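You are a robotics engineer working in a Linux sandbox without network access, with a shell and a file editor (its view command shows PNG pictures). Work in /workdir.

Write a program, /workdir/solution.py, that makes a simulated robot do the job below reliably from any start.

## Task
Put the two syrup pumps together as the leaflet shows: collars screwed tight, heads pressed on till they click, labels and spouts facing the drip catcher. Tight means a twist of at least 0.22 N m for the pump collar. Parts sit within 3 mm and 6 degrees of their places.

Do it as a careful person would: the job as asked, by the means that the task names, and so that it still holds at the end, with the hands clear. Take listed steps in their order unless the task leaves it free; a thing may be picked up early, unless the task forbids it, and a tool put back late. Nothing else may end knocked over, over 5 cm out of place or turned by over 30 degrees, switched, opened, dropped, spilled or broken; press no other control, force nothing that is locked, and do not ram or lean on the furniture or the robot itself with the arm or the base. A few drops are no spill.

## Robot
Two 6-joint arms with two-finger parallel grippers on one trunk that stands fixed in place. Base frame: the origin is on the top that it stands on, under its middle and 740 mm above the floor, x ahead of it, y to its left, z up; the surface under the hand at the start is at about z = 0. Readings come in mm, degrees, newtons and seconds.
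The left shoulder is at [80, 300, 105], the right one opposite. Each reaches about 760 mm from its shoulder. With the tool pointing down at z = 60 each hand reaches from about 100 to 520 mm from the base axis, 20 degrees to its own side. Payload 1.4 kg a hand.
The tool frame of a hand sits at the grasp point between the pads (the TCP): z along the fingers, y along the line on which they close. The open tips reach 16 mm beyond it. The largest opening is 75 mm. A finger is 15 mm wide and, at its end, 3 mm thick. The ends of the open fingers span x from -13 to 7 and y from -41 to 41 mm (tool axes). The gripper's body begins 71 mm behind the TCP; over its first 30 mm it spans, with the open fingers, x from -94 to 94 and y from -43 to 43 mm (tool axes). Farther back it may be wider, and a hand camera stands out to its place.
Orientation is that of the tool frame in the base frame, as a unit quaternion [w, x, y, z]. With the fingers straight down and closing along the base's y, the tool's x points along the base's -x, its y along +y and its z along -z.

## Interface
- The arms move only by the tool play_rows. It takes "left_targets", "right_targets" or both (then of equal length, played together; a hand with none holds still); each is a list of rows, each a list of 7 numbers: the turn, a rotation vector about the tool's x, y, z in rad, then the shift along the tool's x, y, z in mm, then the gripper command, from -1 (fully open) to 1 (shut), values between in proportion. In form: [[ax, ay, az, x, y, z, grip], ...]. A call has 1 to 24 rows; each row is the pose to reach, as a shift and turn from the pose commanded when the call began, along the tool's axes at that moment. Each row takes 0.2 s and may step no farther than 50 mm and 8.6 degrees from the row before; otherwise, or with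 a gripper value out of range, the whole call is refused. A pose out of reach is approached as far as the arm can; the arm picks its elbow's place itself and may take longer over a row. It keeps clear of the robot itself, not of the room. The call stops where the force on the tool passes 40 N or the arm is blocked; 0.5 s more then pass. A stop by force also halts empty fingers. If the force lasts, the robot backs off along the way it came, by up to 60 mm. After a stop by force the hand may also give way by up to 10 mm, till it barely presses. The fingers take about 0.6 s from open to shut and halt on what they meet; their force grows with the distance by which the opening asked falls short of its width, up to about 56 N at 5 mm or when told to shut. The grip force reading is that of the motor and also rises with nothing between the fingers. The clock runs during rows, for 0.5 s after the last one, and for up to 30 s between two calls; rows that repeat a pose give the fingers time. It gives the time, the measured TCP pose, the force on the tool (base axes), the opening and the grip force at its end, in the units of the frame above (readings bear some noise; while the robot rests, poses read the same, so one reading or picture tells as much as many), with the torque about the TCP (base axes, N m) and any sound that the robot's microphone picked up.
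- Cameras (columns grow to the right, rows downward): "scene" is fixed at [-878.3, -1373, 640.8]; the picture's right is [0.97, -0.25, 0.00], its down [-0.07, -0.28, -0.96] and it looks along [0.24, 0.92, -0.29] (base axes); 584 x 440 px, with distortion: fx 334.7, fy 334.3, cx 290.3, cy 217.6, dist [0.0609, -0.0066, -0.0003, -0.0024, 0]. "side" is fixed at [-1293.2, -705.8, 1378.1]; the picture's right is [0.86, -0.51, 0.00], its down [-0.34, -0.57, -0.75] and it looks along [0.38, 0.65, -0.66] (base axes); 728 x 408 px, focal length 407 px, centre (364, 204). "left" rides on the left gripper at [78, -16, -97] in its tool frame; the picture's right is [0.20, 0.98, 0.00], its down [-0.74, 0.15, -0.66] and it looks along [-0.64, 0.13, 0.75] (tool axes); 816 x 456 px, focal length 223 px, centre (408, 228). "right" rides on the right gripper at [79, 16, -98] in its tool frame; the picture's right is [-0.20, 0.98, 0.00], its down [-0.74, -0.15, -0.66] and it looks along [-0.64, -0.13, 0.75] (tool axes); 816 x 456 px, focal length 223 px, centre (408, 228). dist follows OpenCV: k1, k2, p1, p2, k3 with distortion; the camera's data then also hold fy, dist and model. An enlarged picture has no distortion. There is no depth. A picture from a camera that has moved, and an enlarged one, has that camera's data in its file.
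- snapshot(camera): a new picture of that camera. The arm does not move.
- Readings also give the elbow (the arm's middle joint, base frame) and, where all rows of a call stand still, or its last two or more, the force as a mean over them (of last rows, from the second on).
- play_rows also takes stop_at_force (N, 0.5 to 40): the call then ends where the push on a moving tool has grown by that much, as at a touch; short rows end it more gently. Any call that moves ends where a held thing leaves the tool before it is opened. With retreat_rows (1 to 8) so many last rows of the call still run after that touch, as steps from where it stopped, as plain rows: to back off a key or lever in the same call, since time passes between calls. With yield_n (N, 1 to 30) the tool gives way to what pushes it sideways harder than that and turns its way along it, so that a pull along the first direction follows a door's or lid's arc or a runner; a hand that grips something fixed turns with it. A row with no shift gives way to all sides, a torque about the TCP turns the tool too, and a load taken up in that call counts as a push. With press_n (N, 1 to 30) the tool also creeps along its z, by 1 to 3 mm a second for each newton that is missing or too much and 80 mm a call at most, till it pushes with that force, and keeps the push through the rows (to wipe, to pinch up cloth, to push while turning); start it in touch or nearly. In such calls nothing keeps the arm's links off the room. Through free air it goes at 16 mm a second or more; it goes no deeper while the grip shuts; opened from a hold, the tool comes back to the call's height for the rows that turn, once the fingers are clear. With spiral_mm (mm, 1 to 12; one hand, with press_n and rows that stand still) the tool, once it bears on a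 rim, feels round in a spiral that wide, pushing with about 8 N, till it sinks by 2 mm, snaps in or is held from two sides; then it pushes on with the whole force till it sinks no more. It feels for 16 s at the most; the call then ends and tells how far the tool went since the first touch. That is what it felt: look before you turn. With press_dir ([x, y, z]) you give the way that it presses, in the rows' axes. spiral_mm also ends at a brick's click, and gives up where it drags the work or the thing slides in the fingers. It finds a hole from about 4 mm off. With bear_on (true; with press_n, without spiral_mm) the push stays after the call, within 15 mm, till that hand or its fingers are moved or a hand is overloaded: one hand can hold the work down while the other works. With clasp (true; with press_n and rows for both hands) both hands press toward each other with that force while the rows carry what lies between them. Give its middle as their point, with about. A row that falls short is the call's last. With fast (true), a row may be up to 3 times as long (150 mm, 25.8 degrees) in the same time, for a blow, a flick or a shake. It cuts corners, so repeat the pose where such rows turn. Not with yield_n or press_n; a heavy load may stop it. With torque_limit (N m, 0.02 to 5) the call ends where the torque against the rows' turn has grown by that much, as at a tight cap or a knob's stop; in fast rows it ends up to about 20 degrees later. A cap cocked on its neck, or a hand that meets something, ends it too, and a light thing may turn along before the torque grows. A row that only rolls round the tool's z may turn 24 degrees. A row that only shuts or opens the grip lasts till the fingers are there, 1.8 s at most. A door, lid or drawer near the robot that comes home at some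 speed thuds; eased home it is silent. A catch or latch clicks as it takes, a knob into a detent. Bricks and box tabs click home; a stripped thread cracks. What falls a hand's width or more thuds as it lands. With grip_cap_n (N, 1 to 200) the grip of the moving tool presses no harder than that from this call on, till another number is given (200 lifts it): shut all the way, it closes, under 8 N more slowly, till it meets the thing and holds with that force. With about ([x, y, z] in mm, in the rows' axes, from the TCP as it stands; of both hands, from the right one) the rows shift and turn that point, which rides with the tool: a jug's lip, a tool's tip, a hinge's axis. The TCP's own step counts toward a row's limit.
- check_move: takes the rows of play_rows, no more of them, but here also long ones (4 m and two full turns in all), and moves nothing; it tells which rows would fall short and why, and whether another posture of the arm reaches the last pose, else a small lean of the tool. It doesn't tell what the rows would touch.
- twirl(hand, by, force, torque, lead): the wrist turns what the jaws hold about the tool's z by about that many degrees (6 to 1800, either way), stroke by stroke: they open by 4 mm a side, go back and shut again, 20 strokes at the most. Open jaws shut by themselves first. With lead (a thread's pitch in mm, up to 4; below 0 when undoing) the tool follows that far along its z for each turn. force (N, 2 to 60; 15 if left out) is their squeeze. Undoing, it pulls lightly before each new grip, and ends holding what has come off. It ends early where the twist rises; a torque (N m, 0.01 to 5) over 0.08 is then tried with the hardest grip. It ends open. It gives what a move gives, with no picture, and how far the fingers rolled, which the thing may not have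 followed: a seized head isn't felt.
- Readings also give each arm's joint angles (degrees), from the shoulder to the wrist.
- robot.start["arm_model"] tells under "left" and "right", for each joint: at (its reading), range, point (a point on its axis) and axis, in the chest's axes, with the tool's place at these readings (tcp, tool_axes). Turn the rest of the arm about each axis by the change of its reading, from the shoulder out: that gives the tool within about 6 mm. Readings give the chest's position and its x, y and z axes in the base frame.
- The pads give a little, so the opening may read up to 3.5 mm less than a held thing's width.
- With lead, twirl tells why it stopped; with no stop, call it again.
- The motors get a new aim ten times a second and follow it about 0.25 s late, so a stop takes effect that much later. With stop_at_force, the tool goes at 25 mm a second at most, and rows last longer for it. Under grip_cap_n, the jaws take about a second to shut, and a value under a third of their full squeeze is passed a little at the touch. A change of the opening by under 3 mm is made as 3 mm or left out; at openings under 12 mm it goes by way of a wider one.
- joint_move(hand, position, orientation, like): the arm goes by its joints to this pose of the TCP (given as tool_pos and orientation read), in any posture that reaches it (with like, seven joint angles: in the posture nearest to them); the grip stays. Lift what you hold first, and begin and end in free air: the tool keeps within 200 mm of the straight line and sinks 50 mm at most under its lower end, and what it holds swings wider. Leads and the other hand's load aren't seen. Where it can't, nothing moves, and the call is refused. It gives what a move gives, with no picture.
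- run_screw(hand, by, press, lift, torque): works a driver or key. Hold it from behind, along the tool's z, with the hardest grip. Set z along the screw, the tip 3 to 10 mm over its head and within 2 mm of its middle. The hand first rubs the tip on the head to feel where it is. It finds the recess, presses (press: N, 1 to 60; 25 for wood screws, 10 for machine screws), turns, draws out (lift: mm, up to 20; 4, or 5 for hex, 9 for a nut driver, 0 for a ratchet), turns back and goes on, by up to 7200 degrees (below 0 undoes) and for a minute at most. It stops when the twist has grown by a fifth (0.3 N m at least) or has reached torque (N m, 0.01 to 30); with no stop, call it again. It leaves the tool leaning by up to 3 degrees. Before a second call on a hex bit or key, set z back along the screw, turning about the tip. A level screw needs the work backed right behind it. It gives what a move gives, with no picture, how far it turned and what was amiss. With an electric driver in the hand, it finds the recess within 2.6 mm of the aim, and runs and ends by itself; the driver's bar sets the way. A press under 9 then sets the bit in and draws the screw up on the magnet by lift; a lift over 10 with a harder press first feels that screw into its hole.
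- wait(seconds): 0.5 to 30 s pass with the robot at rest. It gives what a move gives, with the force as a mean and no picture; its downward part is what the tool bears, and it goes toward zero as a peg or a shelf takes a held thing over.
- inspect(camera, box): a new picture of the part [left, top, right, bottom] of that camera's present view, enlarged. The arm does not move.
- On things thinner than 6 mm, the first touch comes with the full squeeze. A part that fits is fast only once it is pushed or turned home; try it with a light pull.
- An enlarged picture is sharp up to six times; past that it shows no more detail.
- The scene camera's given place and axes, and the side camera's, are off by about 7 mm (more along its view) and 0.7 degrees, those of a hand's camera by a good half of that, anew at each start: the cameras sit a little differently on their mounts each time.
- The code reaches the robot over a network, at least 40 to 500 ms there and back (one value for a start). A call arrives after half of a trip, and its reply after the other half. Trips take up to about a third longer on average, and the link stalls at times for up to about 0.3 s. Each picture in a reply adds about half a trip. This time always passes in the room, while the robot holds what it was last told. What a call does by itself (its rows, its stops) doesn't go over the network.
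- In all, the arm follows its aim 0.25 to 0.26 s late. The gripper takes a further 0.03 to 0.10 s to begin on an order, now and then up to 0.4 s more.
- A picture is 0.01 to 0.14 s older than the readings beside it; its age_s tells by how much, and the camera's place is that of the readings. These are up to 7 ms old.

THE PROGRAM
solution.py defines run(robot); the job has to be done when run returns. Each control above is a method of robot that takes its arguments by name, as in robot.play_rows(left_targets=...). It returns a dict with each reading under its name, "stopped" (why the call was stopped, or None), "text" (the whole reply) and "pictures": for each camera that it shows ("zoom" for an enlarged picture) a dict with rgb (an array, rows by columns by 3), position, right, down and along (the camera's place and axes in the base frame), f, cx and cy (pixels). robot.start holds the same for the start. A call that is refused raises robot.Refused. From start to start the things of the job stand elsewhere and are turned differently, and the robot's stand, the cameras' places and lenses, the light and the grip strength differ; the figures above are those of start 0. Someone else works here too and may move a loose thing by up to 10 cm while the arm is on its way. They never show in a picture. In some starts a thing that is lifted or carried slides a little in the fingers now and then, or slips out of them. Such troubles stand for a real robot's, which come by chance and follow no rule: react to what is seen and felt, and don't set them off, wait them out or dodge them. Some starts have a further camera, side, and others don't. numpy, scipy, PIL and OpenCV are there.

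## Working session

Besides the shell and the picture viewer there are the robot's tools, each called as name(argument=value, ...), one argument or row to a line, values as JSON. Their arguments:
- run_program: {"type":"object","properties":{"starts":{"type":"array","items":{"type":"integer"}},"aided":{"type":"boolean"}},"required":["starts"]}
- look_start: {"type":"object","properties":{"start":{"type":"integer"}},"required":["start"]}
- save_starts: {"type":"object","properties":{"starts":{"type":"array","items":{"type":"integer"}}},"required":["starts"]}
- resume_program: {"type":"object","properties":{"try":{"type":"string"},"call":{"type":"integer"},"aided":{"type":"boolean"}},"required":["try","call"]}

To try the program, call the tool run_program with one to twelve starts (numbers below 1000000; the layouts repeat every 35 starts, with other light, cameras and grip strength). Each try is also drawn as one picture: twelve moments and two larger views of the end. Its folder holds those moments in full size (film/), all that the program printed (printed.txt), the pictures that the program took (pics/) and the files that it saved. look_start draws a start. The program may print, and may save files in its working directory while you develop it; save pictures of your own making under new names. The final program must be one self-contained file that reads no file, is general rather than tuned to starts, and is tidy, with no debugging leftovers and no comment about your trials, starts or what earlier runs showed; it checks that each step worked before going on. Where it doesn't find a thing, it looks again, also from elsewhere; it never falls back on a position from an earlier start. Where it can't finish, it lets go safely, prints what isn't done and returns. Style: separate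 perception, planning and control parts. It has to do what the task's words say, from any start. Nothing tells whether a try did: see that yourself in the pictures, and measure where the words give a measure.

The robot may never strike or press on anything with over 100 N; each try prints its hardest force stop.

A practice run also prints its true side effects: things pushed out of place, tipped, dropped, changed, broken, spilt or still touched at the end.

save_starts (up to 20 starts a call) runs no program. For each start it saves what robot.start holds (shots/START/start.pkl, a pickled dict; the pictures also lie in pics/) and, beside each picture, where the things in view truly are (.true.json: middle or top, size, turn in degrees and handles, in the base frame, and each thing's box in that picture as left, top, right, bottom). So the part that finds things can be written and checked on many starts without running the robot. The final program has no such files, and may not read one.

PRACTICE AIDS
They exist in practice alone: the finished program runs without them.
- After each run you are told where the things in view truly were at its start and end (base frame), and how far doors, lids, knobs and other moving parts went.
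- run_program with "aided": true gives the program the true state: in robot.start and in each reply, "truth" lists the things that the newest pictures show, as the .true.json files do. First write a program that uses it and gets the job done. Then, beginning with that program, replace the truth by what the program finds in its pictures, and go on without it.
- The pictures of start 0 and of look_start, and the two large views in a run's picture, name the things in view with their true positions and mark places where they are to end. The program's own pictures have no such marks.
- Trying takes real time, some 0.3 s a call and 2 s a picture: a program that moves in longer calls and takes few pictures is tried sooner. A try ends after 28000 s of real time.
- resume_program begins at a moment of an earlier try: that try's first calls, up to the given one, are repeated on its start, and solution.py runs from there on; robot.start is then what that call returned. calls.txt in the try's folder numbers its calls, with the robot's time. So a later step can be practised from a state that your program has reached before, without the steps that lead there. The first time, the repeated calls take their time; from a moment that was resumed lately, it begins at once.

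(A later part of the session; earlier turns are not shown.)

View /workdir/pics/a.png

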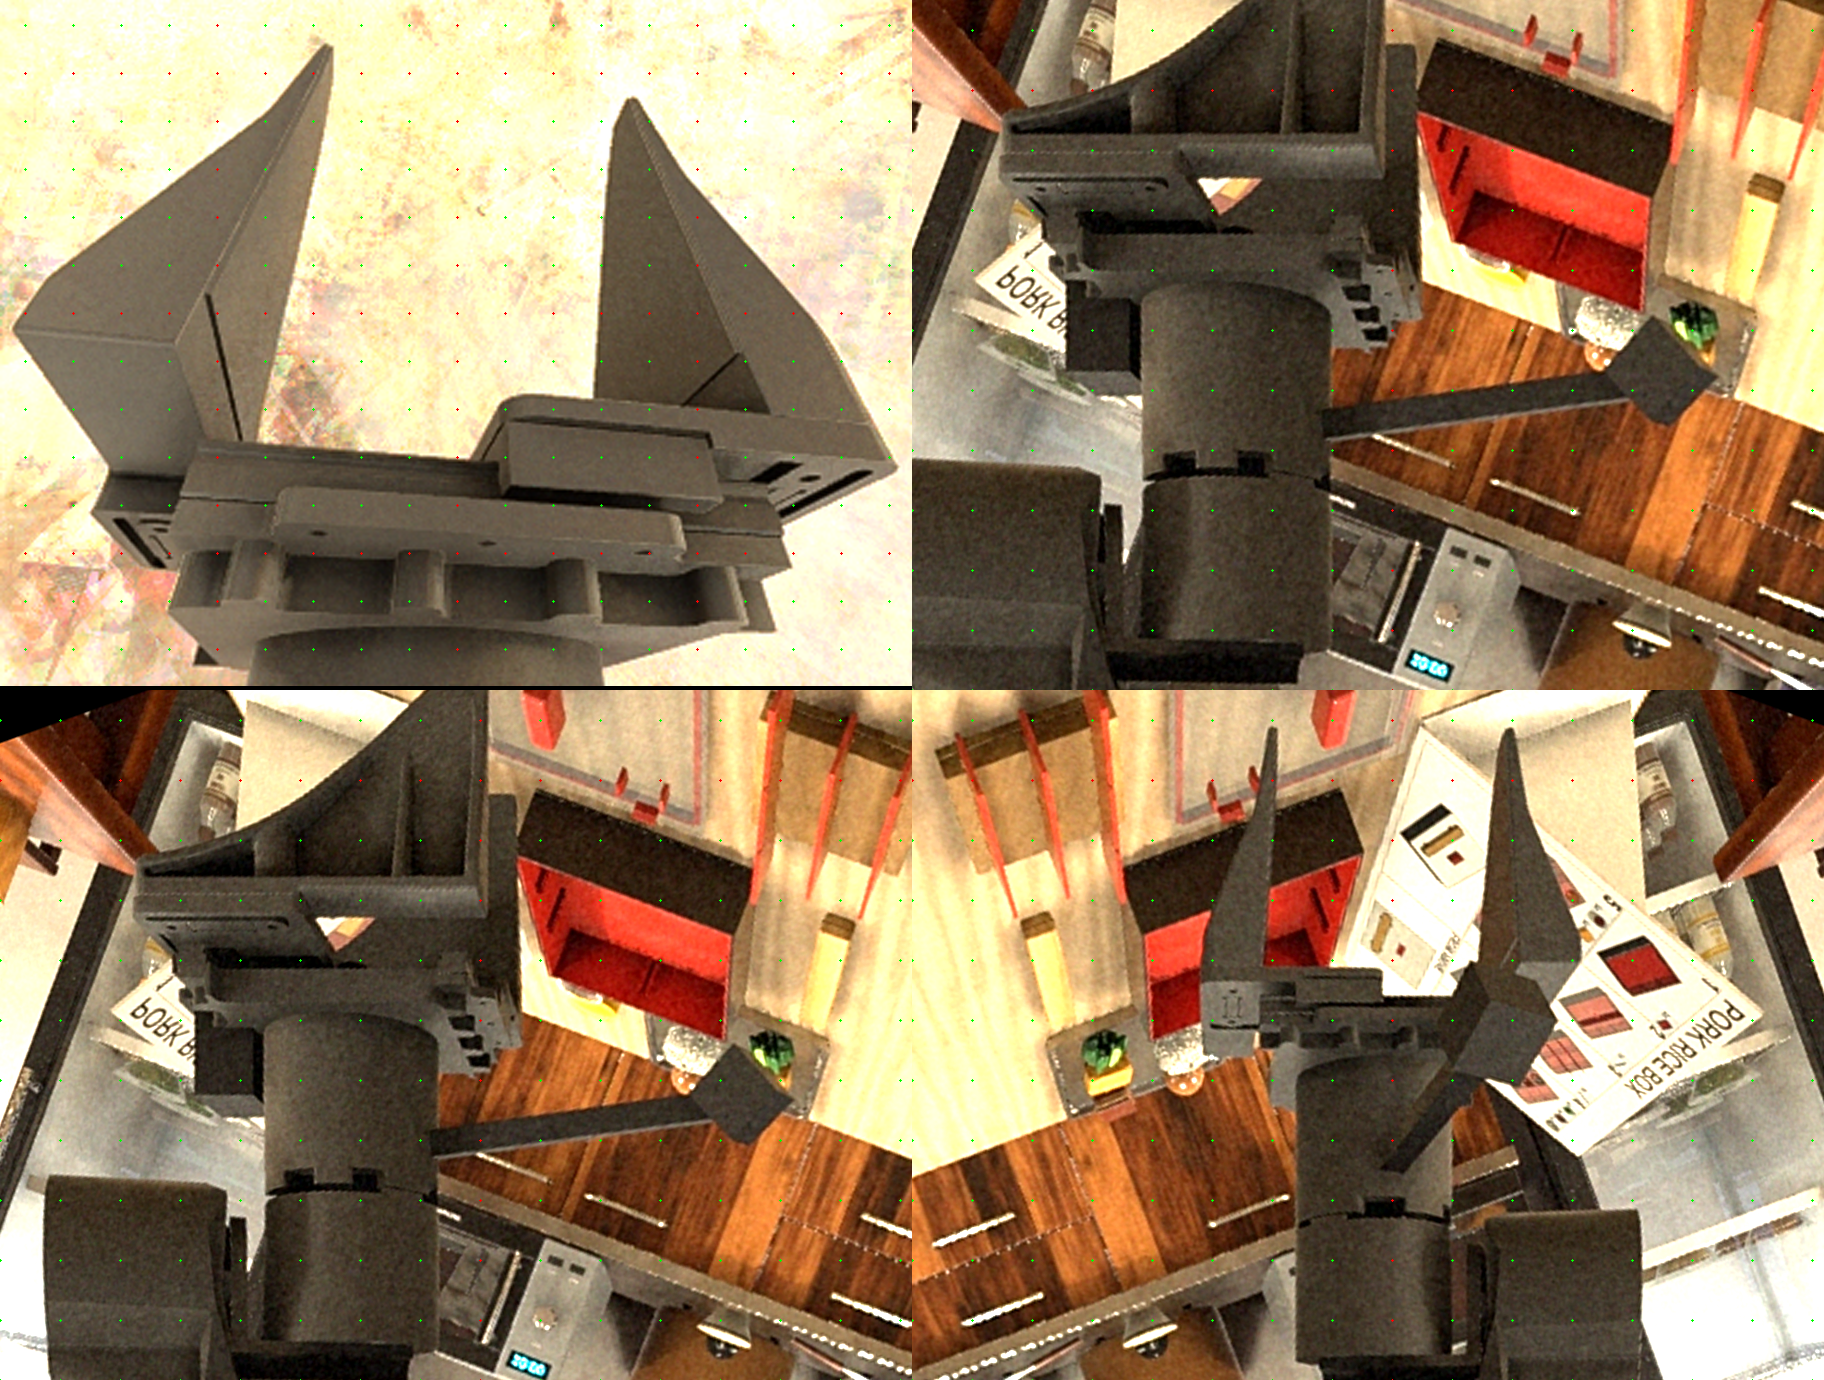

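```bash
cd /workdir && ls -la . src old runs pics | head -100 && cat src/a_geometry.py
```

```text
.:
total 84
drwxr-xr-x  8 agent agent 4096 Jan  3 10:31 .
drwxr-xr-x 22 root  root  4096 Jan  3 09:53 ..
-rw-r--r--  1 agent agent 2505 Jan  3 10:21 ba0.py
-rw-r--r--  1 agent agent 3048 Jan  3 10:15 ba1.py
-rw-r--r--  1 agent agent 2284 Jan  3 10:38 dev.py
-rw-r--r--  1 agent agent 1855 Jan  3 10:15 exp1.py
-rw-r--r--  1 agent agent 2281 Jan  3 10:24 fit1.py
-rw-r--r--  1 agent agent  750 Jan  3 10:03 kin0.py
-rw-r--r--  1 agent agent  486 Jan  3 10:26 mont.py
drwxr-xr-x  2 agent agent 4096 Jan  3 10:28 old
drwxr-xr-x  2 agent agent 4096 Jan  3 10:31 pics
drwxr-xr-x 10 agent agent 4096 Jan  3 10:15 runs
drwxr-xr-x 22 agent agent 4096 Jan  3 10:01 shots
-rw-r--r--  1 agent agent 6216 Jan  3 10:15 solution.py
drwxr-xr-x  2 agent agent 4096 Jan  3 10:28 src
drwxr-xr-x  3 agent agent 4096 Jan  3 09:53 start0
-rw-r--r--  1 agent agent  335 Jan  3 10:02 summ.py
-rw-r--r--  1 agent agent 1234 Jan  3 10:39 t.py
-rw-r--r--  1 agent agent 2189 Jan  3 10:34 t2.py

old:
total 16
drwxr-xr-x 2 agent agent 4096 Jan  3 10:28 .
drwxr-xr-x 8 agent agent 4096 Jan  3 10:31 ..
-rw-r--r-- 1 agent agent 2440 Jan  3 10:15 exp_base.py
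-rw-r--r-- 1 agent agent 1921 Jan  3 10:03 kin.py

pics:
total 289020
drwxr-xr-x 2 agent agent      4096 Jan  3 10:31 .
drwxr-xr-x 8 agent agent      4096 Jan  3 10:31 ..
-rw-r--r-- 1 agent agent   3800691 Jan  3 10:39 a.png
-rw-r--r-- 1 agent agent   3846757 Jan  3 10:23 ba_007_start1.pkl
-rw-r--r-- 1 agent agent   3363593 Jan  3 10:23 ba_007_start6.pkl
-rw-r--r-- 1 agent agent 129525756 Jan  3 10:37 cal_007_start1.pkl
-rw-r--r-- 1 agent agent 137341452 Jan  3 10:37 cal_007_start6.pkl
-rw-r--r-- 1 agent agent    567873 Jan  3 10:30 free_007_start1.pkl
-rw-r--r-- 1 agent agent    567873 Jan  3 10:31 free_007_start6.pkl
-rw-r--r-- 1 agent agent   4305921 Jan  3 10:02 m0.png
-rw-r--r-- 1 agent agent   4212184 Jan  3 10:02 m1.png
-rw-r--r-- 1 agent agent      3149 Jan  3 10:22 mask_left.png
-rw-r--r-- 1 agent agent      3621 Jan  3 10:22 mask_right.png
-rw-r--r-- 1 agent agent   4443908 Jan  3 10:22 tracks_007_start1.pkl
-rw-r--r-- 1 agent agent   3941784 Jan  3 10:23 tracks_007_start6.pkl

runs:
total 40
drwxr-xr-x 10 agent agent 4096 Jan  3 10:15 .
drwxr-xr-x  8 agent agent 4096 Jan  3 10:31 ..
drwxr-xr-x  3 agent agent 4096 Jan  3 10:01 002_start1
drwxr-xr-x  4 agent agent 4096 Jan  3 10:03 003_start1
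drwxr-xr-x  4 agent agent 4096 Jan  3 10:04 004_start1
drwxr-xr-x  4 agent agent 4096 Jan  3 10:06 005_start1
drwxr-xr-x  4 agent agent 4096 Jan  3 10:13 006_start1
drwxr-xr-x  4 agent agent 4096 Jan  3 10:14 006_start6
drwxr-xr-x  4 agent agent 4096 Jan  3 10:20 007_start1
drwxr-xr-x  4 agent agent 4096 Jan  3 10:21 007_start6

src:
total 28
drwxr-xr-x 2 agent agent  4096 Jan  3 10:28 .
drwxr-xr-x 8 agent agent  4096 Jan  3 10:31 ..
-rw-r--r-- 1 agent agent  7324 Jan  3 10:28 a_geometry.py
-rw-r--r-- 1 agent agent 10761 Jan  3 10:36 c_calibration.py
"""Assembles the two syrup pumps of the leaflet with a two-armed robot.

Parts of this file:
  geometry     poses, arm kinematics and the shapes of the parts
  perception   self-calibration, finding the parts, measuring their poses
  planning     clearance checks, paths, grasps and ways to bring a part to its place
  control      arm motions and the skills that pick, fit, screw and press
  job          the steps of the leaflet in their order, each one checked

Lengths are in mm, angles in degrees, forces in N. A pose is a 4 x 4 matrix in the base frame.
"""
import itertools
from dataclasses import dataclass, field, replace

import cv2
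import numpy as np
from scipy import ndimage
from scipy.spatial.transform import Rotation

# ======================================================================================
# Geometry: poses and kinematics
# ======================================================================================

HANDS = ("left", "right")
SIDE = {"left": 1, "right": -1}
OTHER = {"left": "right", "right": "left"}
UP = np.array([0.0, 0.0, 1.0])
TOOL_DOWN = np.diag([-1.0, 1.0, -1.0])
JOINT_LOW = np.array([-148.0, -88.0, 2.0, -88.0, 2.0, -118.0])
JOINT_HIGH = np.array([173.0, 118.0, 175.0, 88.0, 178.0, 118.0])
SHOULDER_OFFSET, UPPER_ARM, FOREARM, WRIST_DROP = 20.0, 264.0, (245.0, 60.0), 74.0
WRIST_TO_TCP = np.array([-44.0, 0.0, -166.3])
FULL_OPENING = 75.0


def turn(axis, degrees):
    """Rotation matrices about the x (0), y (1) or z (2) axis."""
    angle = np.radians(np.asarray(degrees, float))
    i, j = (axis + 1) % 3, (axis + 2) % 3
    rotation = np.zeros(angle.shape + (3, 3))
    rotation[..., axis, axis] = 1.0
    rotation[..., i, i] = rotation[..., j, j] = np.cos(angle)
    rotation[..., j, i] = np.sin(angle)
    rotation[..., i, j] = -np.sin(angle)
    return rotation


def pose(rotation=np.eye(3), position=(0.0, 0.0, 0.0)):
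    rotation, position = np.asarray(rotation, float), np.asarray(position, float)
    result = np.zeros(np.broadcast_shapes(rotation.shape[:-2], position.shape[:-1]) + (4, 4))
    result[..., :3, :3], result[..., :3, 3], result[..., 3, 3] = rotation, position, 1.0
    return result


def shift(x=0.0, y=0.0, z=0.0):
    return pose(position=(x, y, z))


def upright(x, y, z=0.0, yaw=0.0):
    return pose(turn(2, yaw), (x, y, z))


def inverse(frame):
    back = np.swapaxes(frame[..., :3, :3], -1, -2)
    return pose(back, -np.einsum("...ij,...j->...i", back, frame[..., :3, 3]))


def apply(frame, points):
    """Points given in a frame, expressed in that frame's parent."""
    return np.asarray(points, float) @ frame[:3, :3].T + frame[:3, 3]


def moved(frame, offset):
    """The frame shifted along the base axes."""
    return pose(frame[..., :3, :3], frame[..., :3, 3] + np.asarray(offset, float))


def small_motion(vector):
    """The pose given by a rotation vector in degrees and a shift."""
    return pose(Rotation.from_rotvec(vector[..., :3], degrees=True).as_matrix(), vector[..., 3:])


def rotation_vector(rotation):
    return Rotation.from_matrix(rotation).as_rotvec(degrees=True)


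def difference(a, b):
    """Turn and shift from pose b to pose a, along the base axes."""
    return np.concatenate([rotation_vector(a[..., :3, :3] @ np.swapaxes(b[..., :3, :3], -1, -2)),
                           a[..., :3, 3] - b[..., :3, 3]], -1)


def blend(a, b, share):
    """Poses on the straight way from a to b."""
    step = np.multiply.outer(share, difference(b, a))
    return pose(small_motion(step)[..., :3, :3] @ a[:3, :3], a[:3, 3] + step[..., 3:])


def norm(vectors):
    return np.linalg.norm(vectors, axis=-1)


def unit(vectors):
    return vectors / np.maximum(norm(vectors), 1e-12)[..., None]


def wrap(degrees, period=360.0):
    return (degrees + period / 2) % period - period / 2


def yaw_of(frame):
    return float(np.degrees(np.arctan2(frame[1, 0], frame[0, 0])))


def lean_of(frame):
    """Angle between the frame's z and the vertical."""
    return float(np.degrees(np.arccos(np.clip(frame[2, 2], -1.0, 1.0))))


def arm_base(hand):
    return np.array([60.0, 300.0 * SIDE[hand], 105.0])


def arm_frames(hand, joints):
    """For joint angles (..., 6): a point on each joint's axis, the axes, and the tool pose."""
    q, side = np.moveaxis(np.asarray(joints, float), -1, 0), SIDE[hand]
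    swing = turn(2, -side * q[0])
    upper = swing @ turn(1, q[1])
    fore = upper @ turn(1, q[2] - 90)
    wrist = fore @ turn(1, q[3] - 90)
    palm = wrist @ turn(0, side * (q[4] - 90))
    tool = palm @ turn(2, side * q[5])
    shoulder = arm_base(hand) + swing[..., 0] * SHOULDER_OFFSET
    elbow = shoulder + upper[..., 2] * UPPER_ARM
    bend = elbow + fore[..., 0] * FOREARM[0] + fore[..., 2] * FOREARM[1]
    centre = bend - wrist[..., 2] * WRIST_DROP
    points = np.stack([shoulder - swing[..., 0] * SHOULDER_OFFSET, shoulder, elbow, bend, centre, centre], -2)
    axes = np.stack([-side * swing[..., 2], swing[..., 1], swing[..., 1], swing[..., 1],
                     side * wrist[..., 0], side * palm[..., 2]], -2)
    return points, axes, pose(tool @ TOOL_DOWN, centre + tool @ WRIST_TO_TCP)


def tool_pose(hand, joints):
    return arm_frames(hand, joints)[2]


def joint_angles(hand, tool):
    """Joint angles (..., 6) that give the tool poses; NaN where the arm is too short."""
    side, rotation = SIDE[hand], tool[..., :3, :3] @ TOOL_DOWN
    centre = tool[..., :3, 3] - rotation @ WRIST_TO_TCP - arm_base(hand)
    swing = np.degrees(np.arctan2(centre[..., 1], centre[..., 0]))
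    local = turn(2, -swing) @ rotation
    pitch = np.arctan2(local[..., 0, 2], local[..., 2, 2])
    sideways = np.degrees(np.arcsin(np.clip(-local[..., 1, 2], -1.0, 1.0)))
    roll = np.degrees(np.arctan2(local[..., 1, 0], local[..., 1, 1]))
    out = np.hypot(centre[..., 0], centre[..., 1]) - SHOULDER_OFFSET + WRIST_DROP * np.sin(pitch)
    high = centre[..., 2] + WRIST_DROP * np.cos(pitch)
    forearm = np.hypot(*FOREARM)
    cosine = (out ** 2 + high ** 2 - UPPER_ARM ** 2 - forearm ** 2) / (2 * UPPER_ARM * forearm)
    fold = np.arccos(np.where(np.abs(cosine) <= 1, cosine, np.nan))
    shoulder = np.degrees(np.arctan2(out, high)
                          - np.arctan2(forearm * np.sin(fold), UPPER_ARM + forearm * np.cos(fold)))
    elbow = np.degrees(fold + np.arctan2(FOREARM[1], FOREARM[0]))
    return np.stack([-side * swing, shoulder, elbow, np.degrees(pitch) + 180 - shoulder - elbow,
                     90 + side * sideways, side * roll], -1)


def joint_margin(joints):
    """Degrees left to the nearest end of a joint's range; negative when out of reach."""
    return np.nan_to_num(np.minimum(joints - JOINT_LOW, JOINT_HIGH - joints).min(-1), nan=-99.0)


def gravity_torques(hand, joints):
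    """Torque (N m) that the arm's own weight puts on each joint."""
    points, axes, tool = arm_frames(hand, joints)
    centres = [(points[..., k, :] + points[..., k + 1, :]) / 2 for k in (1, 2, 3, 4)]
    centres.append(points[..., 5, :] + tool[..., :3, :3] @ (15.0, 0.0, 60.0))
    torques = np.zeros(np.shape(joints))
    for link, (centre, mass) in enumerate(zip(centres, (1.2, 1.0, 0.45, 0.35, 0.7)), start=1):
        moment = np.cross(centre[..., None, :] - points, -UP * mass * 9.81e-3)
        torques += (moment * axes).sum(-1) * (np.arange(6) <= link)
    return torques
```

```bash
cd /workdir && cat src/c_calibration.py && cat dev.py && cat old/exp_base.py && cat exp1.py && cat mont.py summ.py
```

```text
# ======================================================================================
# Perception: pictures and self-calibration
# ======================================================================================

CAMERA_MOUNT = {
    "left": pose(Rotation.from_matrix([[0.2030, -0.7384, -0.6431], [0.9792, 0.1531, 0.1332],
                                       [0.0, -0.6567, 0.7541]]).as_matrix(), (78.85, -15.65, -97.15)),
    "right": pose(Rotation.from_matrix([[-0.2030, -0.7384, -0.6431], [0.9792, -0.1531, -0.1332],
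                                        [0.0, -0.6567, 0.7541]]).as_matrix(), (78.55, 17.85, -98.75)),
}
WIDE_SIZE, WIDE_FOCAL = np.array([816, 456]), 223.0


@dataclass
class View:
    """One picture of a hand camera, with the state of that arm."""
    hand: str
    rgb: np.ndarray
    focal: float
    centre: np.ndarray
    joints: np.ndarray
    play: float
    opening: float
    camera: np.ndarray = None
    cache: dict = field(default_factory=dict)

    def project(self, points):
        """Pixel coordinates (OpenCV's convention) and depths of base-frame points."""
        local = (points - self.camera[:3, 3]) @ self.camera[:3, :3]
        depth = local[..., 2]
        return local[..., :2] / np.maximum(depth, 1.0)[..., None] * self.focal + self.centre, depth

    def rays(self, pixels):
        """Directions, in the camera's frame, of the rays through pixels."""
        flat = (np.asarray(pixels, float) - self.centre) / self.focal
        return unit(np.concatenate([flat, np.ones(flat.shape[:-1] + (1,))], -1))

    def inside(self, pixels, depth, border=2.0):
        size = np.array(self.rgb.shape[1::-1])
        return (depth > 20) & ((pixels >= border) & (pixels <= size - 1 - border)).all(-1)


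class ArmModel:
    """How one arm and its camera truly stand for given motor readings.

    Each joint has an offset, bends under gravity and has some play; the camera sits a
    little off its nominal mount, and so does the arm's base.
    """
    OFFSET, CAMERA, BEND, PLAY, BASE = (slice(6 * k, 6 * k + 6) for k in range(5))
    EXPECTED = np.array([0] * 12 + [0, 0.045, 0.05, 0.33, 0.55, 0.5] + [0.12, 0.15, 0.12, 0.1, 0.1, 0.02] + [0] * 6)
    SPREAD = np.array([1.0, 1.0, 1.0, 2.0, 2.0, 2.0] + [0.4] * 3 + [3.0] * 3 + [1e-3, 0.01, 0.02, 0.06, 0.2, 0.2]
                      + [0.04, 0.01, 0.01, 0.01, 0.05, 0.02] + [0.6, 0.6, 0.01, 1.5, 1.5, 1.5])

    def __init__(self, hand, values=EXPECTED):
        self.hand, self.values = hand, values.copy()

    def joint_error(self, joints, play):
        load = gravity_torques(self.hand, joints)
        side = np.tanh(load / [1.0, 0.5, 0.5, 0.05, 0.05, 0.05])
        side[..., 0] = play
        return self.values[self.OFFSET] + self.values[self.BEND] * load + self.values[self.PLAY] * side

    def mount(self):
        return CAMERA_MOUNT[self.hand] @ small_motion(self.values[self.CAMERA])

    def base(self):
        foot = arm_base(self.hand) * (1, 1, 0)
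        return shift(*foot) @ small_motion(self.values[self.BASE]) @ shift(*-foot)

    def tool(self, joints, play=0.0):
        return self.base() @ tool_pose(self.hand, joints + self.joint_error(joints, play))

    def camera(self, joints, play=0.0):
        return self.tool(joints, play) @ self.mount()

    def motor_angles(self, tool, play=0.0):
        """The readings at which the tool truly has the given poses."""
        true = joint_angles(self.hand, inverse(self.base()) @ tool)
        return true - self.joint_error(true - self.joint_error(true, play), play)


def find_features(view):
    """Rays and descriptors of the room's features, taken from an angle-true copy of a wide view."""
    scale, half = 600.0, np.array([376.0, 260.0])
    grid = (np.stack(np.meshgrid(np.arange(2 * half[0]), np.arange(2 * half[1])), -1) - half) / scale

    def flat(points):
        return 2 * points / (1 - (points ** 2).sum(-1, keepdims=True))

    source = (flat(grid) * view.focal + view.centre).astype(np.float32)
    grey = cv2.remap(cv2.cvtColor(view.rgb, cv2.COLOR_RGB2GRAY), source, None, cv2.INTER_CUBIC)
    free = cv2.remap(np.uint8(~hand_mask(view, grow=8)), source, None, cv2.INTER_NEAREST)
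    sift = cv2.SIFT_create(2000, contrastThreshold=0.015, enable_precise_upscale=True)
    points, descriptors = sift.detectAndCompute(grey, cv2.erode(free, np.ones((7, 7), np.uint8)))
    if descriptors is None:
        return np.zeros((0, 3)), np.zeros((0, 128), np.float32)
    pixels = flat((np.array([point.pt for point in points]) - half) / scale) * view.focal + view.centre
    return view.rays(pixels), np.sqrt(descriptors / descriptors.sum(1, keepdims=True))


def find_lines(view):
    """For each long straight edge: the normal of its plane through the camera, and its length."""
    found = cv2.createLineSegmentDetector().detect(cv2.cvtColor(view.rgb, cv2.COLOR_RGB2GRAY))[0]
    ends = np.zeros((0, 2, 2)) if found is None else found.reshape(-1, 2, 2)
    middle = ends.mean(1).astype(int)
    ends = ends[~hand_mask(view, grow=8)[middle[:, 1], middle[:, 0]]]
    normals = np.cross(view.rays(ends[:, 0]), view.rays(ends[:, 1]))
    long = norm(normals) > 0.08
    return unit(normals[long]), norm(normals[long])


def match_features(first, second):
    """Pairs of rays that show the same feature and agree on one relative camera pose."""
    if min(len(first[0]), len(second[0])) < 20:
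        return None
    likeness = first[1] @ second[1].T
    rows, best = np.arange(len(likeness)), likeness.argmax(1)
    top, mutual = likeness[rows, best], likeness.argmax(0)[best] == rows
    likeness[rows, best] = 0
    distinct = mutual & (1 - top < 0.64 * (1 - likeness.max(1)))
    a, b = first[0][distinct], second[0][best[distinct]]
    if len(a) < 14:
        return None
    _, agree = cv2.findEssentialMat(a[:, :2] / a[:, 2:], b[:, :2] / b[:, 2:], np.eye(3),
                                    cv2.USAC_ACCURATE, 0.999, 2.0 / WIDE_FOCAL)
    if agree is None or agree.sum() < 12:
        return None
    return a[agree.ravel() > 0], b[agree.ravel() > 0]


class Calibration:
    """Fits both arm models to features shared by wide views and to the room's upright edges."""
    VIEW_SPREAD = np.array([0.04, 0.04, 0.05, 0.2, 0.2, 0.2])
    RAY_NOISE = 0.6 / WIDE_FOCAL

    def __init__(self):
        self.models = {hand: ArmModel(hand) for hand in HANDS}
        self.views, self.features, self.lines, self.pairs = [], [], [], []

    def add(self, view):
        features = find_features(view)
        for index, earlier in enumerate(self.features):
            rays = match_features(earlier, features)
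            if rays:
                self.pairs.append((index, len(self.views), *rays))
        self.views.append(view)
        self.features.append(features)
        self.lines.append(find_lines(view))

    def _cameras(self, values):
        cameras = np.zeros((len(self.views), 4, 4))
        for hand, own in zip(HANDS, values[:60].reshape(2, 30)):
            mine = [k for k, view in enumerate(self.views) if view.hand == hand]
            cameras[mine] = ArmModel(hand, own).camera(np.array([self.views[k].joints for k in mine]),
                                                       np.array([self.views[k].play for k in mine]))
        slack = values[60:].reshape(-1, 6)
        return pose(small_motion(slack)[:, :3, :3] @ cameras[:, :3, :3], cameras[:, :3, 3] + slack[:, 3:])

    def _epipolar_system(self, cameras, tolerance):
        """Normal equations of the matches for a small turn and shift of each camera."""
        hessian, gradient, misses = np.zeros((6 * len(cameras),) * 2), np.zeros(6 * len(cameras)), []
        for i, j, rays_i, rays_j in self.pairs:
            a, b = rays_i @ cameras[i, :3, :3].T, rays_j @ cameras[j, :3, :3].T
            base = cameras[j, :3, 3] - cameras[i, :3, 3]
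            normal, across_a, across_b = np.cross(a, b), np.cross(b, base), np.cross(base, a)
            size = np.sqrt((across_a ** 2 + across_b ** 2).sum(1) + 25.0)[:, None]
            miss = normal @ base / size[:, 0]
            by_shift = (normal - miss[:, None] * (np.cross(across_a, b) + np.cross(a, across_b)) / size) / size
            rows = np.hstack([np.radians(np.cross(a, across_a)) / size, -by_shift,
                              np.radians(np.cross(b, across_b)) / size, by_shift])
            weight = 1 / (1 + (miss / tolerance) ** 2) ** 2 / self.RAY_NOISE ** 2
            index = np.r_[6 * i:6 * i + 6, 6 * j:6 * j + 6]
            hessian[np.ix_(index, index)] += rows.T @ (rows * weight[:, None])
            gradient[index] += rows.T @ (miss * weight)
            misses.append(np.abs(miss))
        return hessian, gradient, np.concatenate(misses)

    def _add_plumb_lines(self, cameras, tolerance, hessian, gradient):
        for index, (normals, lengths) in enumerate(self.lines):
            turned = normals @ cameras[index, :3, :3].T
            rows, noise = np.radians(np.cross(turned, UP)), 0.0006 / np.minimum(lengths, 0.3)
            weight = 1 / (1 + (turned[:, 2] / np.maximum(noise, tolerance / 3)) ** 2) ** 2 / noise ** 2
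            own = slice(6 * index, 6 * index + 3)
            hessian[own, own] += rows.T @ (rows * weight[:, None])
            gradient[own] += rows.T @ (turned[:, 2] * weight)

    def solve(self):
        """Updates the arm models and the views' cameras; returns the typical miss in pixels."""
        if not self.pairs:
            return np.inf
        count = len(self.views)
        expected = np.concatenate([ArmModel.EXPECTED] * 2 + [np.zeros(6 * count)])
        spread = np.concatenate([ArmModel.SPREAD] * 2 + [self.VIEW_SPREAD] * count)
        values = expected.copy()
        for step in range(30):
            cameras = self._cameras(values)
            chain = np.column_stack([difference(self._cameras(values + 1e-3 * axis), cameras).ravel() / 1e-3
                                     for axis in np.eye(len(values))[:60]] + [np.eye(6 * count)])
            tolerance = max(0.1 * 0.7 ** step, 1.3 * self.RAY_NOISE)
            hessian, gradient, misses = self._epipolar_system(cameras, tolerance)
            if tolerance < 0.05:
                self._add_plumb_lines(cameras, max(0.1 * 0.85 ** step, tolerance), hessian, gradient)
            trust = (1.3 * self.RAY_NOISE / tolerance) ** 2
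            values -= np.linalg.solve(trust * chain.T @ hessian @ chain + np.diag(spread ** -2),
                                      trust * chain.T @ gradient + (values - expected) / spread ** 2)
        for hand, own in zip(HANDS, values[:60].reshape(2, 30)):
            self.models[hand].values = own.copy()
        for view, camera in zip(self.views, self._cameras(values)):
            view.camera = camera
        return float(np.median(misses) * WIDE_FOCAL)
import glob,pickle,sys,os,time,json
for _f in sorted(glob.glob('/workdir/src/[a-z]_*.py')): exec(compile(open(_f).read(),_f,'exec'))
np.set_printoptions(precision=2,suppress=True,linewidth=170)
from mont import mont
def unquat(q): return Rotation.from_quat([q[1],q[2],q[3],q[0]]).as_matrix()
def old_views(run):
    L=pickle.load(open(f'runs/{run}/log.pkl','rb'));V=[];play={h:0 for h in HANDS};last={h:0.4 for h in HANDS}
    for e in L:
        if e['kind']=='play':
            h=e['hand'];q=e['r'][h+'_joint angles'][0];play[h]=np.clip(play[h]-(q-last[h])/0.1,-1,1);last[h]=q;continue
        h=e['hand'];p=list(e['r']['pics'].values())[0]
        T=pose(Rotation.from_matrix(np.c_[p['right'],p['down'],p['along']]).as_matrix(),p['position'])
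        v=View(h,cv2.imread(f"runs/{run}/im{e['n']:04d}.png")[...,::-1].copy(),p['f'],np.array([p['cx'],p['cy']])-0.5,joint_angles(h,T@inverse(CAMERA_MOUNT[h])),play[h],75.,T)
        v.n=e['n'];v.kind=e['kind'];V.append(v)
    return V
def cal_views(run):
    D,M=pickle.load(open(f'pics/cal_{run}.pkl','rb'));V=[]
    for d in D:
        v=View(d['hand'],d['rgb'],d['focal'],d['centre'],d['joints'],d['play'],75.,d['camera']);v.n=d['n'];v.kind=d['kind'];v.good=d['good'];V.append(v)
    return V
def truth0(run):
    L=pickle.load(open(f'runs/{run}/log.pkl','rb'));out={}
    for e in L:
        for t in e['r'].get('truth',[]): out[(t['name'],tuple(t['centre']))]=t
    return list(out.values())
def rectify(v,O,ex,ey,xr,yr,s=8,grid=10,gain=1.6):
    X,Y=np.meshgrid(np.arange(xr[0],xr[1],1/s),np.arange(yr[1],yr[0],-1/s));P=np.array(O)+X[...,None]*ex+Y[...,None]*ey
    uv,_=v.project(P);im=cv2.convertScaleAbs(cv2.remap(v.rgb,uv.astype('f4'),None,cv2.INTER_CUBIC)[...,::-1].copy(),alpha=gain)
    for x in range(int(np.ceil(xr[0]/grid))*grid,int(xr[1]),grid):
        for y in range(int(np.ceil(yr[0]/grid))*grid,int(yr[1])+1,grid): cv2.circle(im,(int((x-xr[0])*s),int((yr[1]-y)*s)),1,(0,255,0) if x and y else (0,0,255),-1)
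    return im
def best_views(V,X,n=6,rad=0,key=None):
    c=[]
    for v in V:
        uv,d=v.project(np.array(X,float));r=rad*v.focal/max(d,1)
        if v.kind=='zoom' and v.good and v.inside(uv,d,r+2): c.append((key(v) if key else -v.focal/d,v))
    return [v for _,v in sorted(c,key=lambda a:a[0])[:n]]
import pickle,cv2
CAM={'left':np.array([78,-16,-97.]),'right':np.array([79,16,-98.])}
class Arm:
    def __init__(s,robot):
        s.robot=robot;s.r=robot.start;s.log=[];s.n=0
        s.cmd={h:s.meas(h) for h in SIDE};s.grip={h:-1 for h in SIDE}
    def meas(s,h): return pose(unquat(s.r[h+'_orientation']),s.r[h+'_tool_pos'])
    def rec(s,kind,r,**kw):
        s.n+=1
        d={k:v for k,v in r.items() if k!='pictures'};d['pics']={c:{k:v for k,v in p.items() if k!='rgb'} for c,p in r['pictures'].items()}
        for c,p in r['pictures'].items(): cv2.imwrite(f'im{s.n:04d}.png',p['rgb'][...,::-1])
        s.log.append(dict(n=s.n,kind=kind,r=d,last={k:v for k,v in s.r.items() if k not in('pictures','truth')},cmd={h:T.copy() for h,T in s.cmd.items()},**kw))
    def play(s,h,Ts,grip=None,**kw):
        if grip is not None: s.grip[h]=grip
        for i in range(0,len(Ts),24):
            rows=[];I=inv(s.cmd[h])
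            for T in Ts[i:i+24]:
                D=I@T;rows.append([*map(float,Rot.from_matrix(D[:3,:3]).as_rotvec()),*map(float,D[:3,3]),s.grip[h]])
            s.r=s.robot.play_rows(**{h+'_targets':rows},**kw);s.cmd[h]=Ts[i:i+24][-1].copy();s.rec('play',s.r,hand=h,kw=kw)
            if s.r['stopped']: print('stopped',s.r['stopped']);s.cmd[h]=s.meas(h);break
        return s.r
    def jgo(s,h,q,hold=1):
        q0=ik(h,s.cmd[h]);n=1
        while True:
            Ts=[fk(h,q0+(q-q0)*t) for t in np.linspace(0,1,n+1)]
            if all(np.linalg.norm(a[:3,3]-b[:3,3])<45 and Rot.from_matrix(a[:3,:3].T@b[:3,:3]).magnitude()<0.14 for a,b in zip(Ts,Ts[1:])): break
            n+=1
        return s.play(h,Ts[1:]+[Ts[-1]]*hold)
    def line(s,h,T,step=30,hold=1,**kw):
        A=s.cmd[h];w=Rot.from_matrix(A[:3,:3].T@T[:3,:3]).as_rotvec();d=T[:3,3]-A[:3,3]
        n=max(1,int(np.ceil(max(np.linalg.norm(d)/step,np.linalg.norm(w)/0.14))))
        Ts=[pose(A[:3,:3]@Rot.from_rotvec(w*t).as_matrix(),A[:3,3]+d*t) for t in np.arange(1,n+1)/n]
        return s.play(h,Ts+[Ts[-1]]*hold,**kw)
    def snap(s,h):
        r=s.robot.snapshot(camera=h);s.rec('snap',r,hand=h);return r['pictures'][h]
    def zoom(s,h,box):
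        r=s.robot.inspect(camera=h,box=[int(v) for v in box]);s.rec('zoom',r,hand=h);return r['pictures']['zoom']
    def save(s): pickle.dump(s.log,open('log.pkl','wb'))
def proj(p,X):
    d=np.array(X)-p['position']; return np.array([d@p['right'],d@p['down']])/(d@p['along'])*p['f']+[p['cx'],p['cy']]
def safe(h,q):
    T=fk(h,q);s=SIDE[h]
    pts=np.array([[0,40,16],[0,-40,16],[100,0,-97],[-94,43,-71],[-94,-43,-71],[0,60,-71],[0,-60,-71],[-44,0,-166]])@T[:3,:3].T+T[:3,3]
    if pts[:,2].min()<150: return False
    if ((pts[:,0]>440)&(pts[:,2]<300)).any(): return False
    if (pts[:,1]*s<70).any(): return False
    return True
def run(robot):
    A=Arm(robot);rng=np.random.default_rng(0)
    for h in SIDE: A.line(h,pose(tilt(20),[330,300*SIDE[h],220]))
    for h in SIDE:
        s=SIDE[h];n=0;home=ik(h,A.cmd[h])
        while n<22:
            q=rng.uniform([-30,-30,30,20,35,-115],[60,40,130,86,145,115]);T=fk(h,q)
            look=T[:3,:3]@[-.64,.13*s,.75]
            if look[2]>-0.15 or look[0]<-0.0 or look[1]*s>0.4: continue
            q0=ik(h,A.cmd[h])
            if not all(safe(h,q0+(q-q0)*t) for t in np.linspace(0,1,15)): continue
            A.jgo(h,q);p=A.snap(h);n+=1
            c=[]
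            for t in robot.start['truth']:
                if not any(k in t['name'] for k in('pump','jar','stand','drip')): continue
                X=np.array(t['centre']);d=(X-p['position'])@p['along'];u=proj(p,X)
                if d>50 and 60<u[0]<756 and 40<u[1]<420 and not(u[1]>170 and 200<u[0]<620): c.append((d*rng.uniform(1,1.6),u,max(t['size'])*223/d))
            c.sort(key=lambda a:a[0])
            for d,u,w in c[:2]:
                w=max(45,w*0.65+15);A.zoom(h,[max(0,u[0]-w*1.79),max(0,u[1]-w),min(816,u[0]+w*1.79),min(456,u[1]+w)])
        A.jgo(h,home)
    A.jgo('left',np.array([60.0, -29.0, 70.0, 81.0, 79.0, -61.0]))
    for T in (pose(tilt(20),[330,-200,220]),pose(tilt(20,0,90),[330,-200,220]),pose(tilt(20,0,-90),[330,-200,220])):
        A.line('right',T);p=A.snap('left');u=proj(p,T[:3,3]-T[:3,2]*100);w=90
        A.zoom('left',[max(0,u[0]-w*1.79),max(0,u[1]-w),min(816,u[0]+w*1.79),min(456,u[1]+w)])
    A.save()
import cv2,numpy as np,sys
def mont(ims,out,cols=4,w=408,labels=None):
    ims=[cv2.resize(i,(w,int(w*i.shape[0]/i.shape[1])),interpolation=cv2.INTER_AREA) for i in ims]
    H=max(i.shape[0] for i in ims);rows=(len(ims)+cols-1)//cols;W=np.zeros((rows*H,cols*w,3),np.uint8)
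    for k,i in enumerate(ims):
        i=i.copy()
        if labels: cv2.putText(i,str(labels[k]),(2,14),0,0.5,(0,255,255),1)
        W[k//cols*H:k//cols*H+i.shape[0],k%cols*w:k%cols*w+w]=i
    cv2.imwrite(out,W)
import json,glob,sys
for s in sorted(int(x.split('/')[1]) for x in glob.glob('shots/*')):
    t=json.load(open(f'shots/{s}/pics/000_left.true.json'))['things']
    print('==',s)
    print('; '.join(f"{x['name'].replace('pump ','')} {[int(v) for v in x['centre']]} y{int(x['yaw'])}"+(f" t{x['tilt']}" if x['tilt'] else '') for x in t))
```

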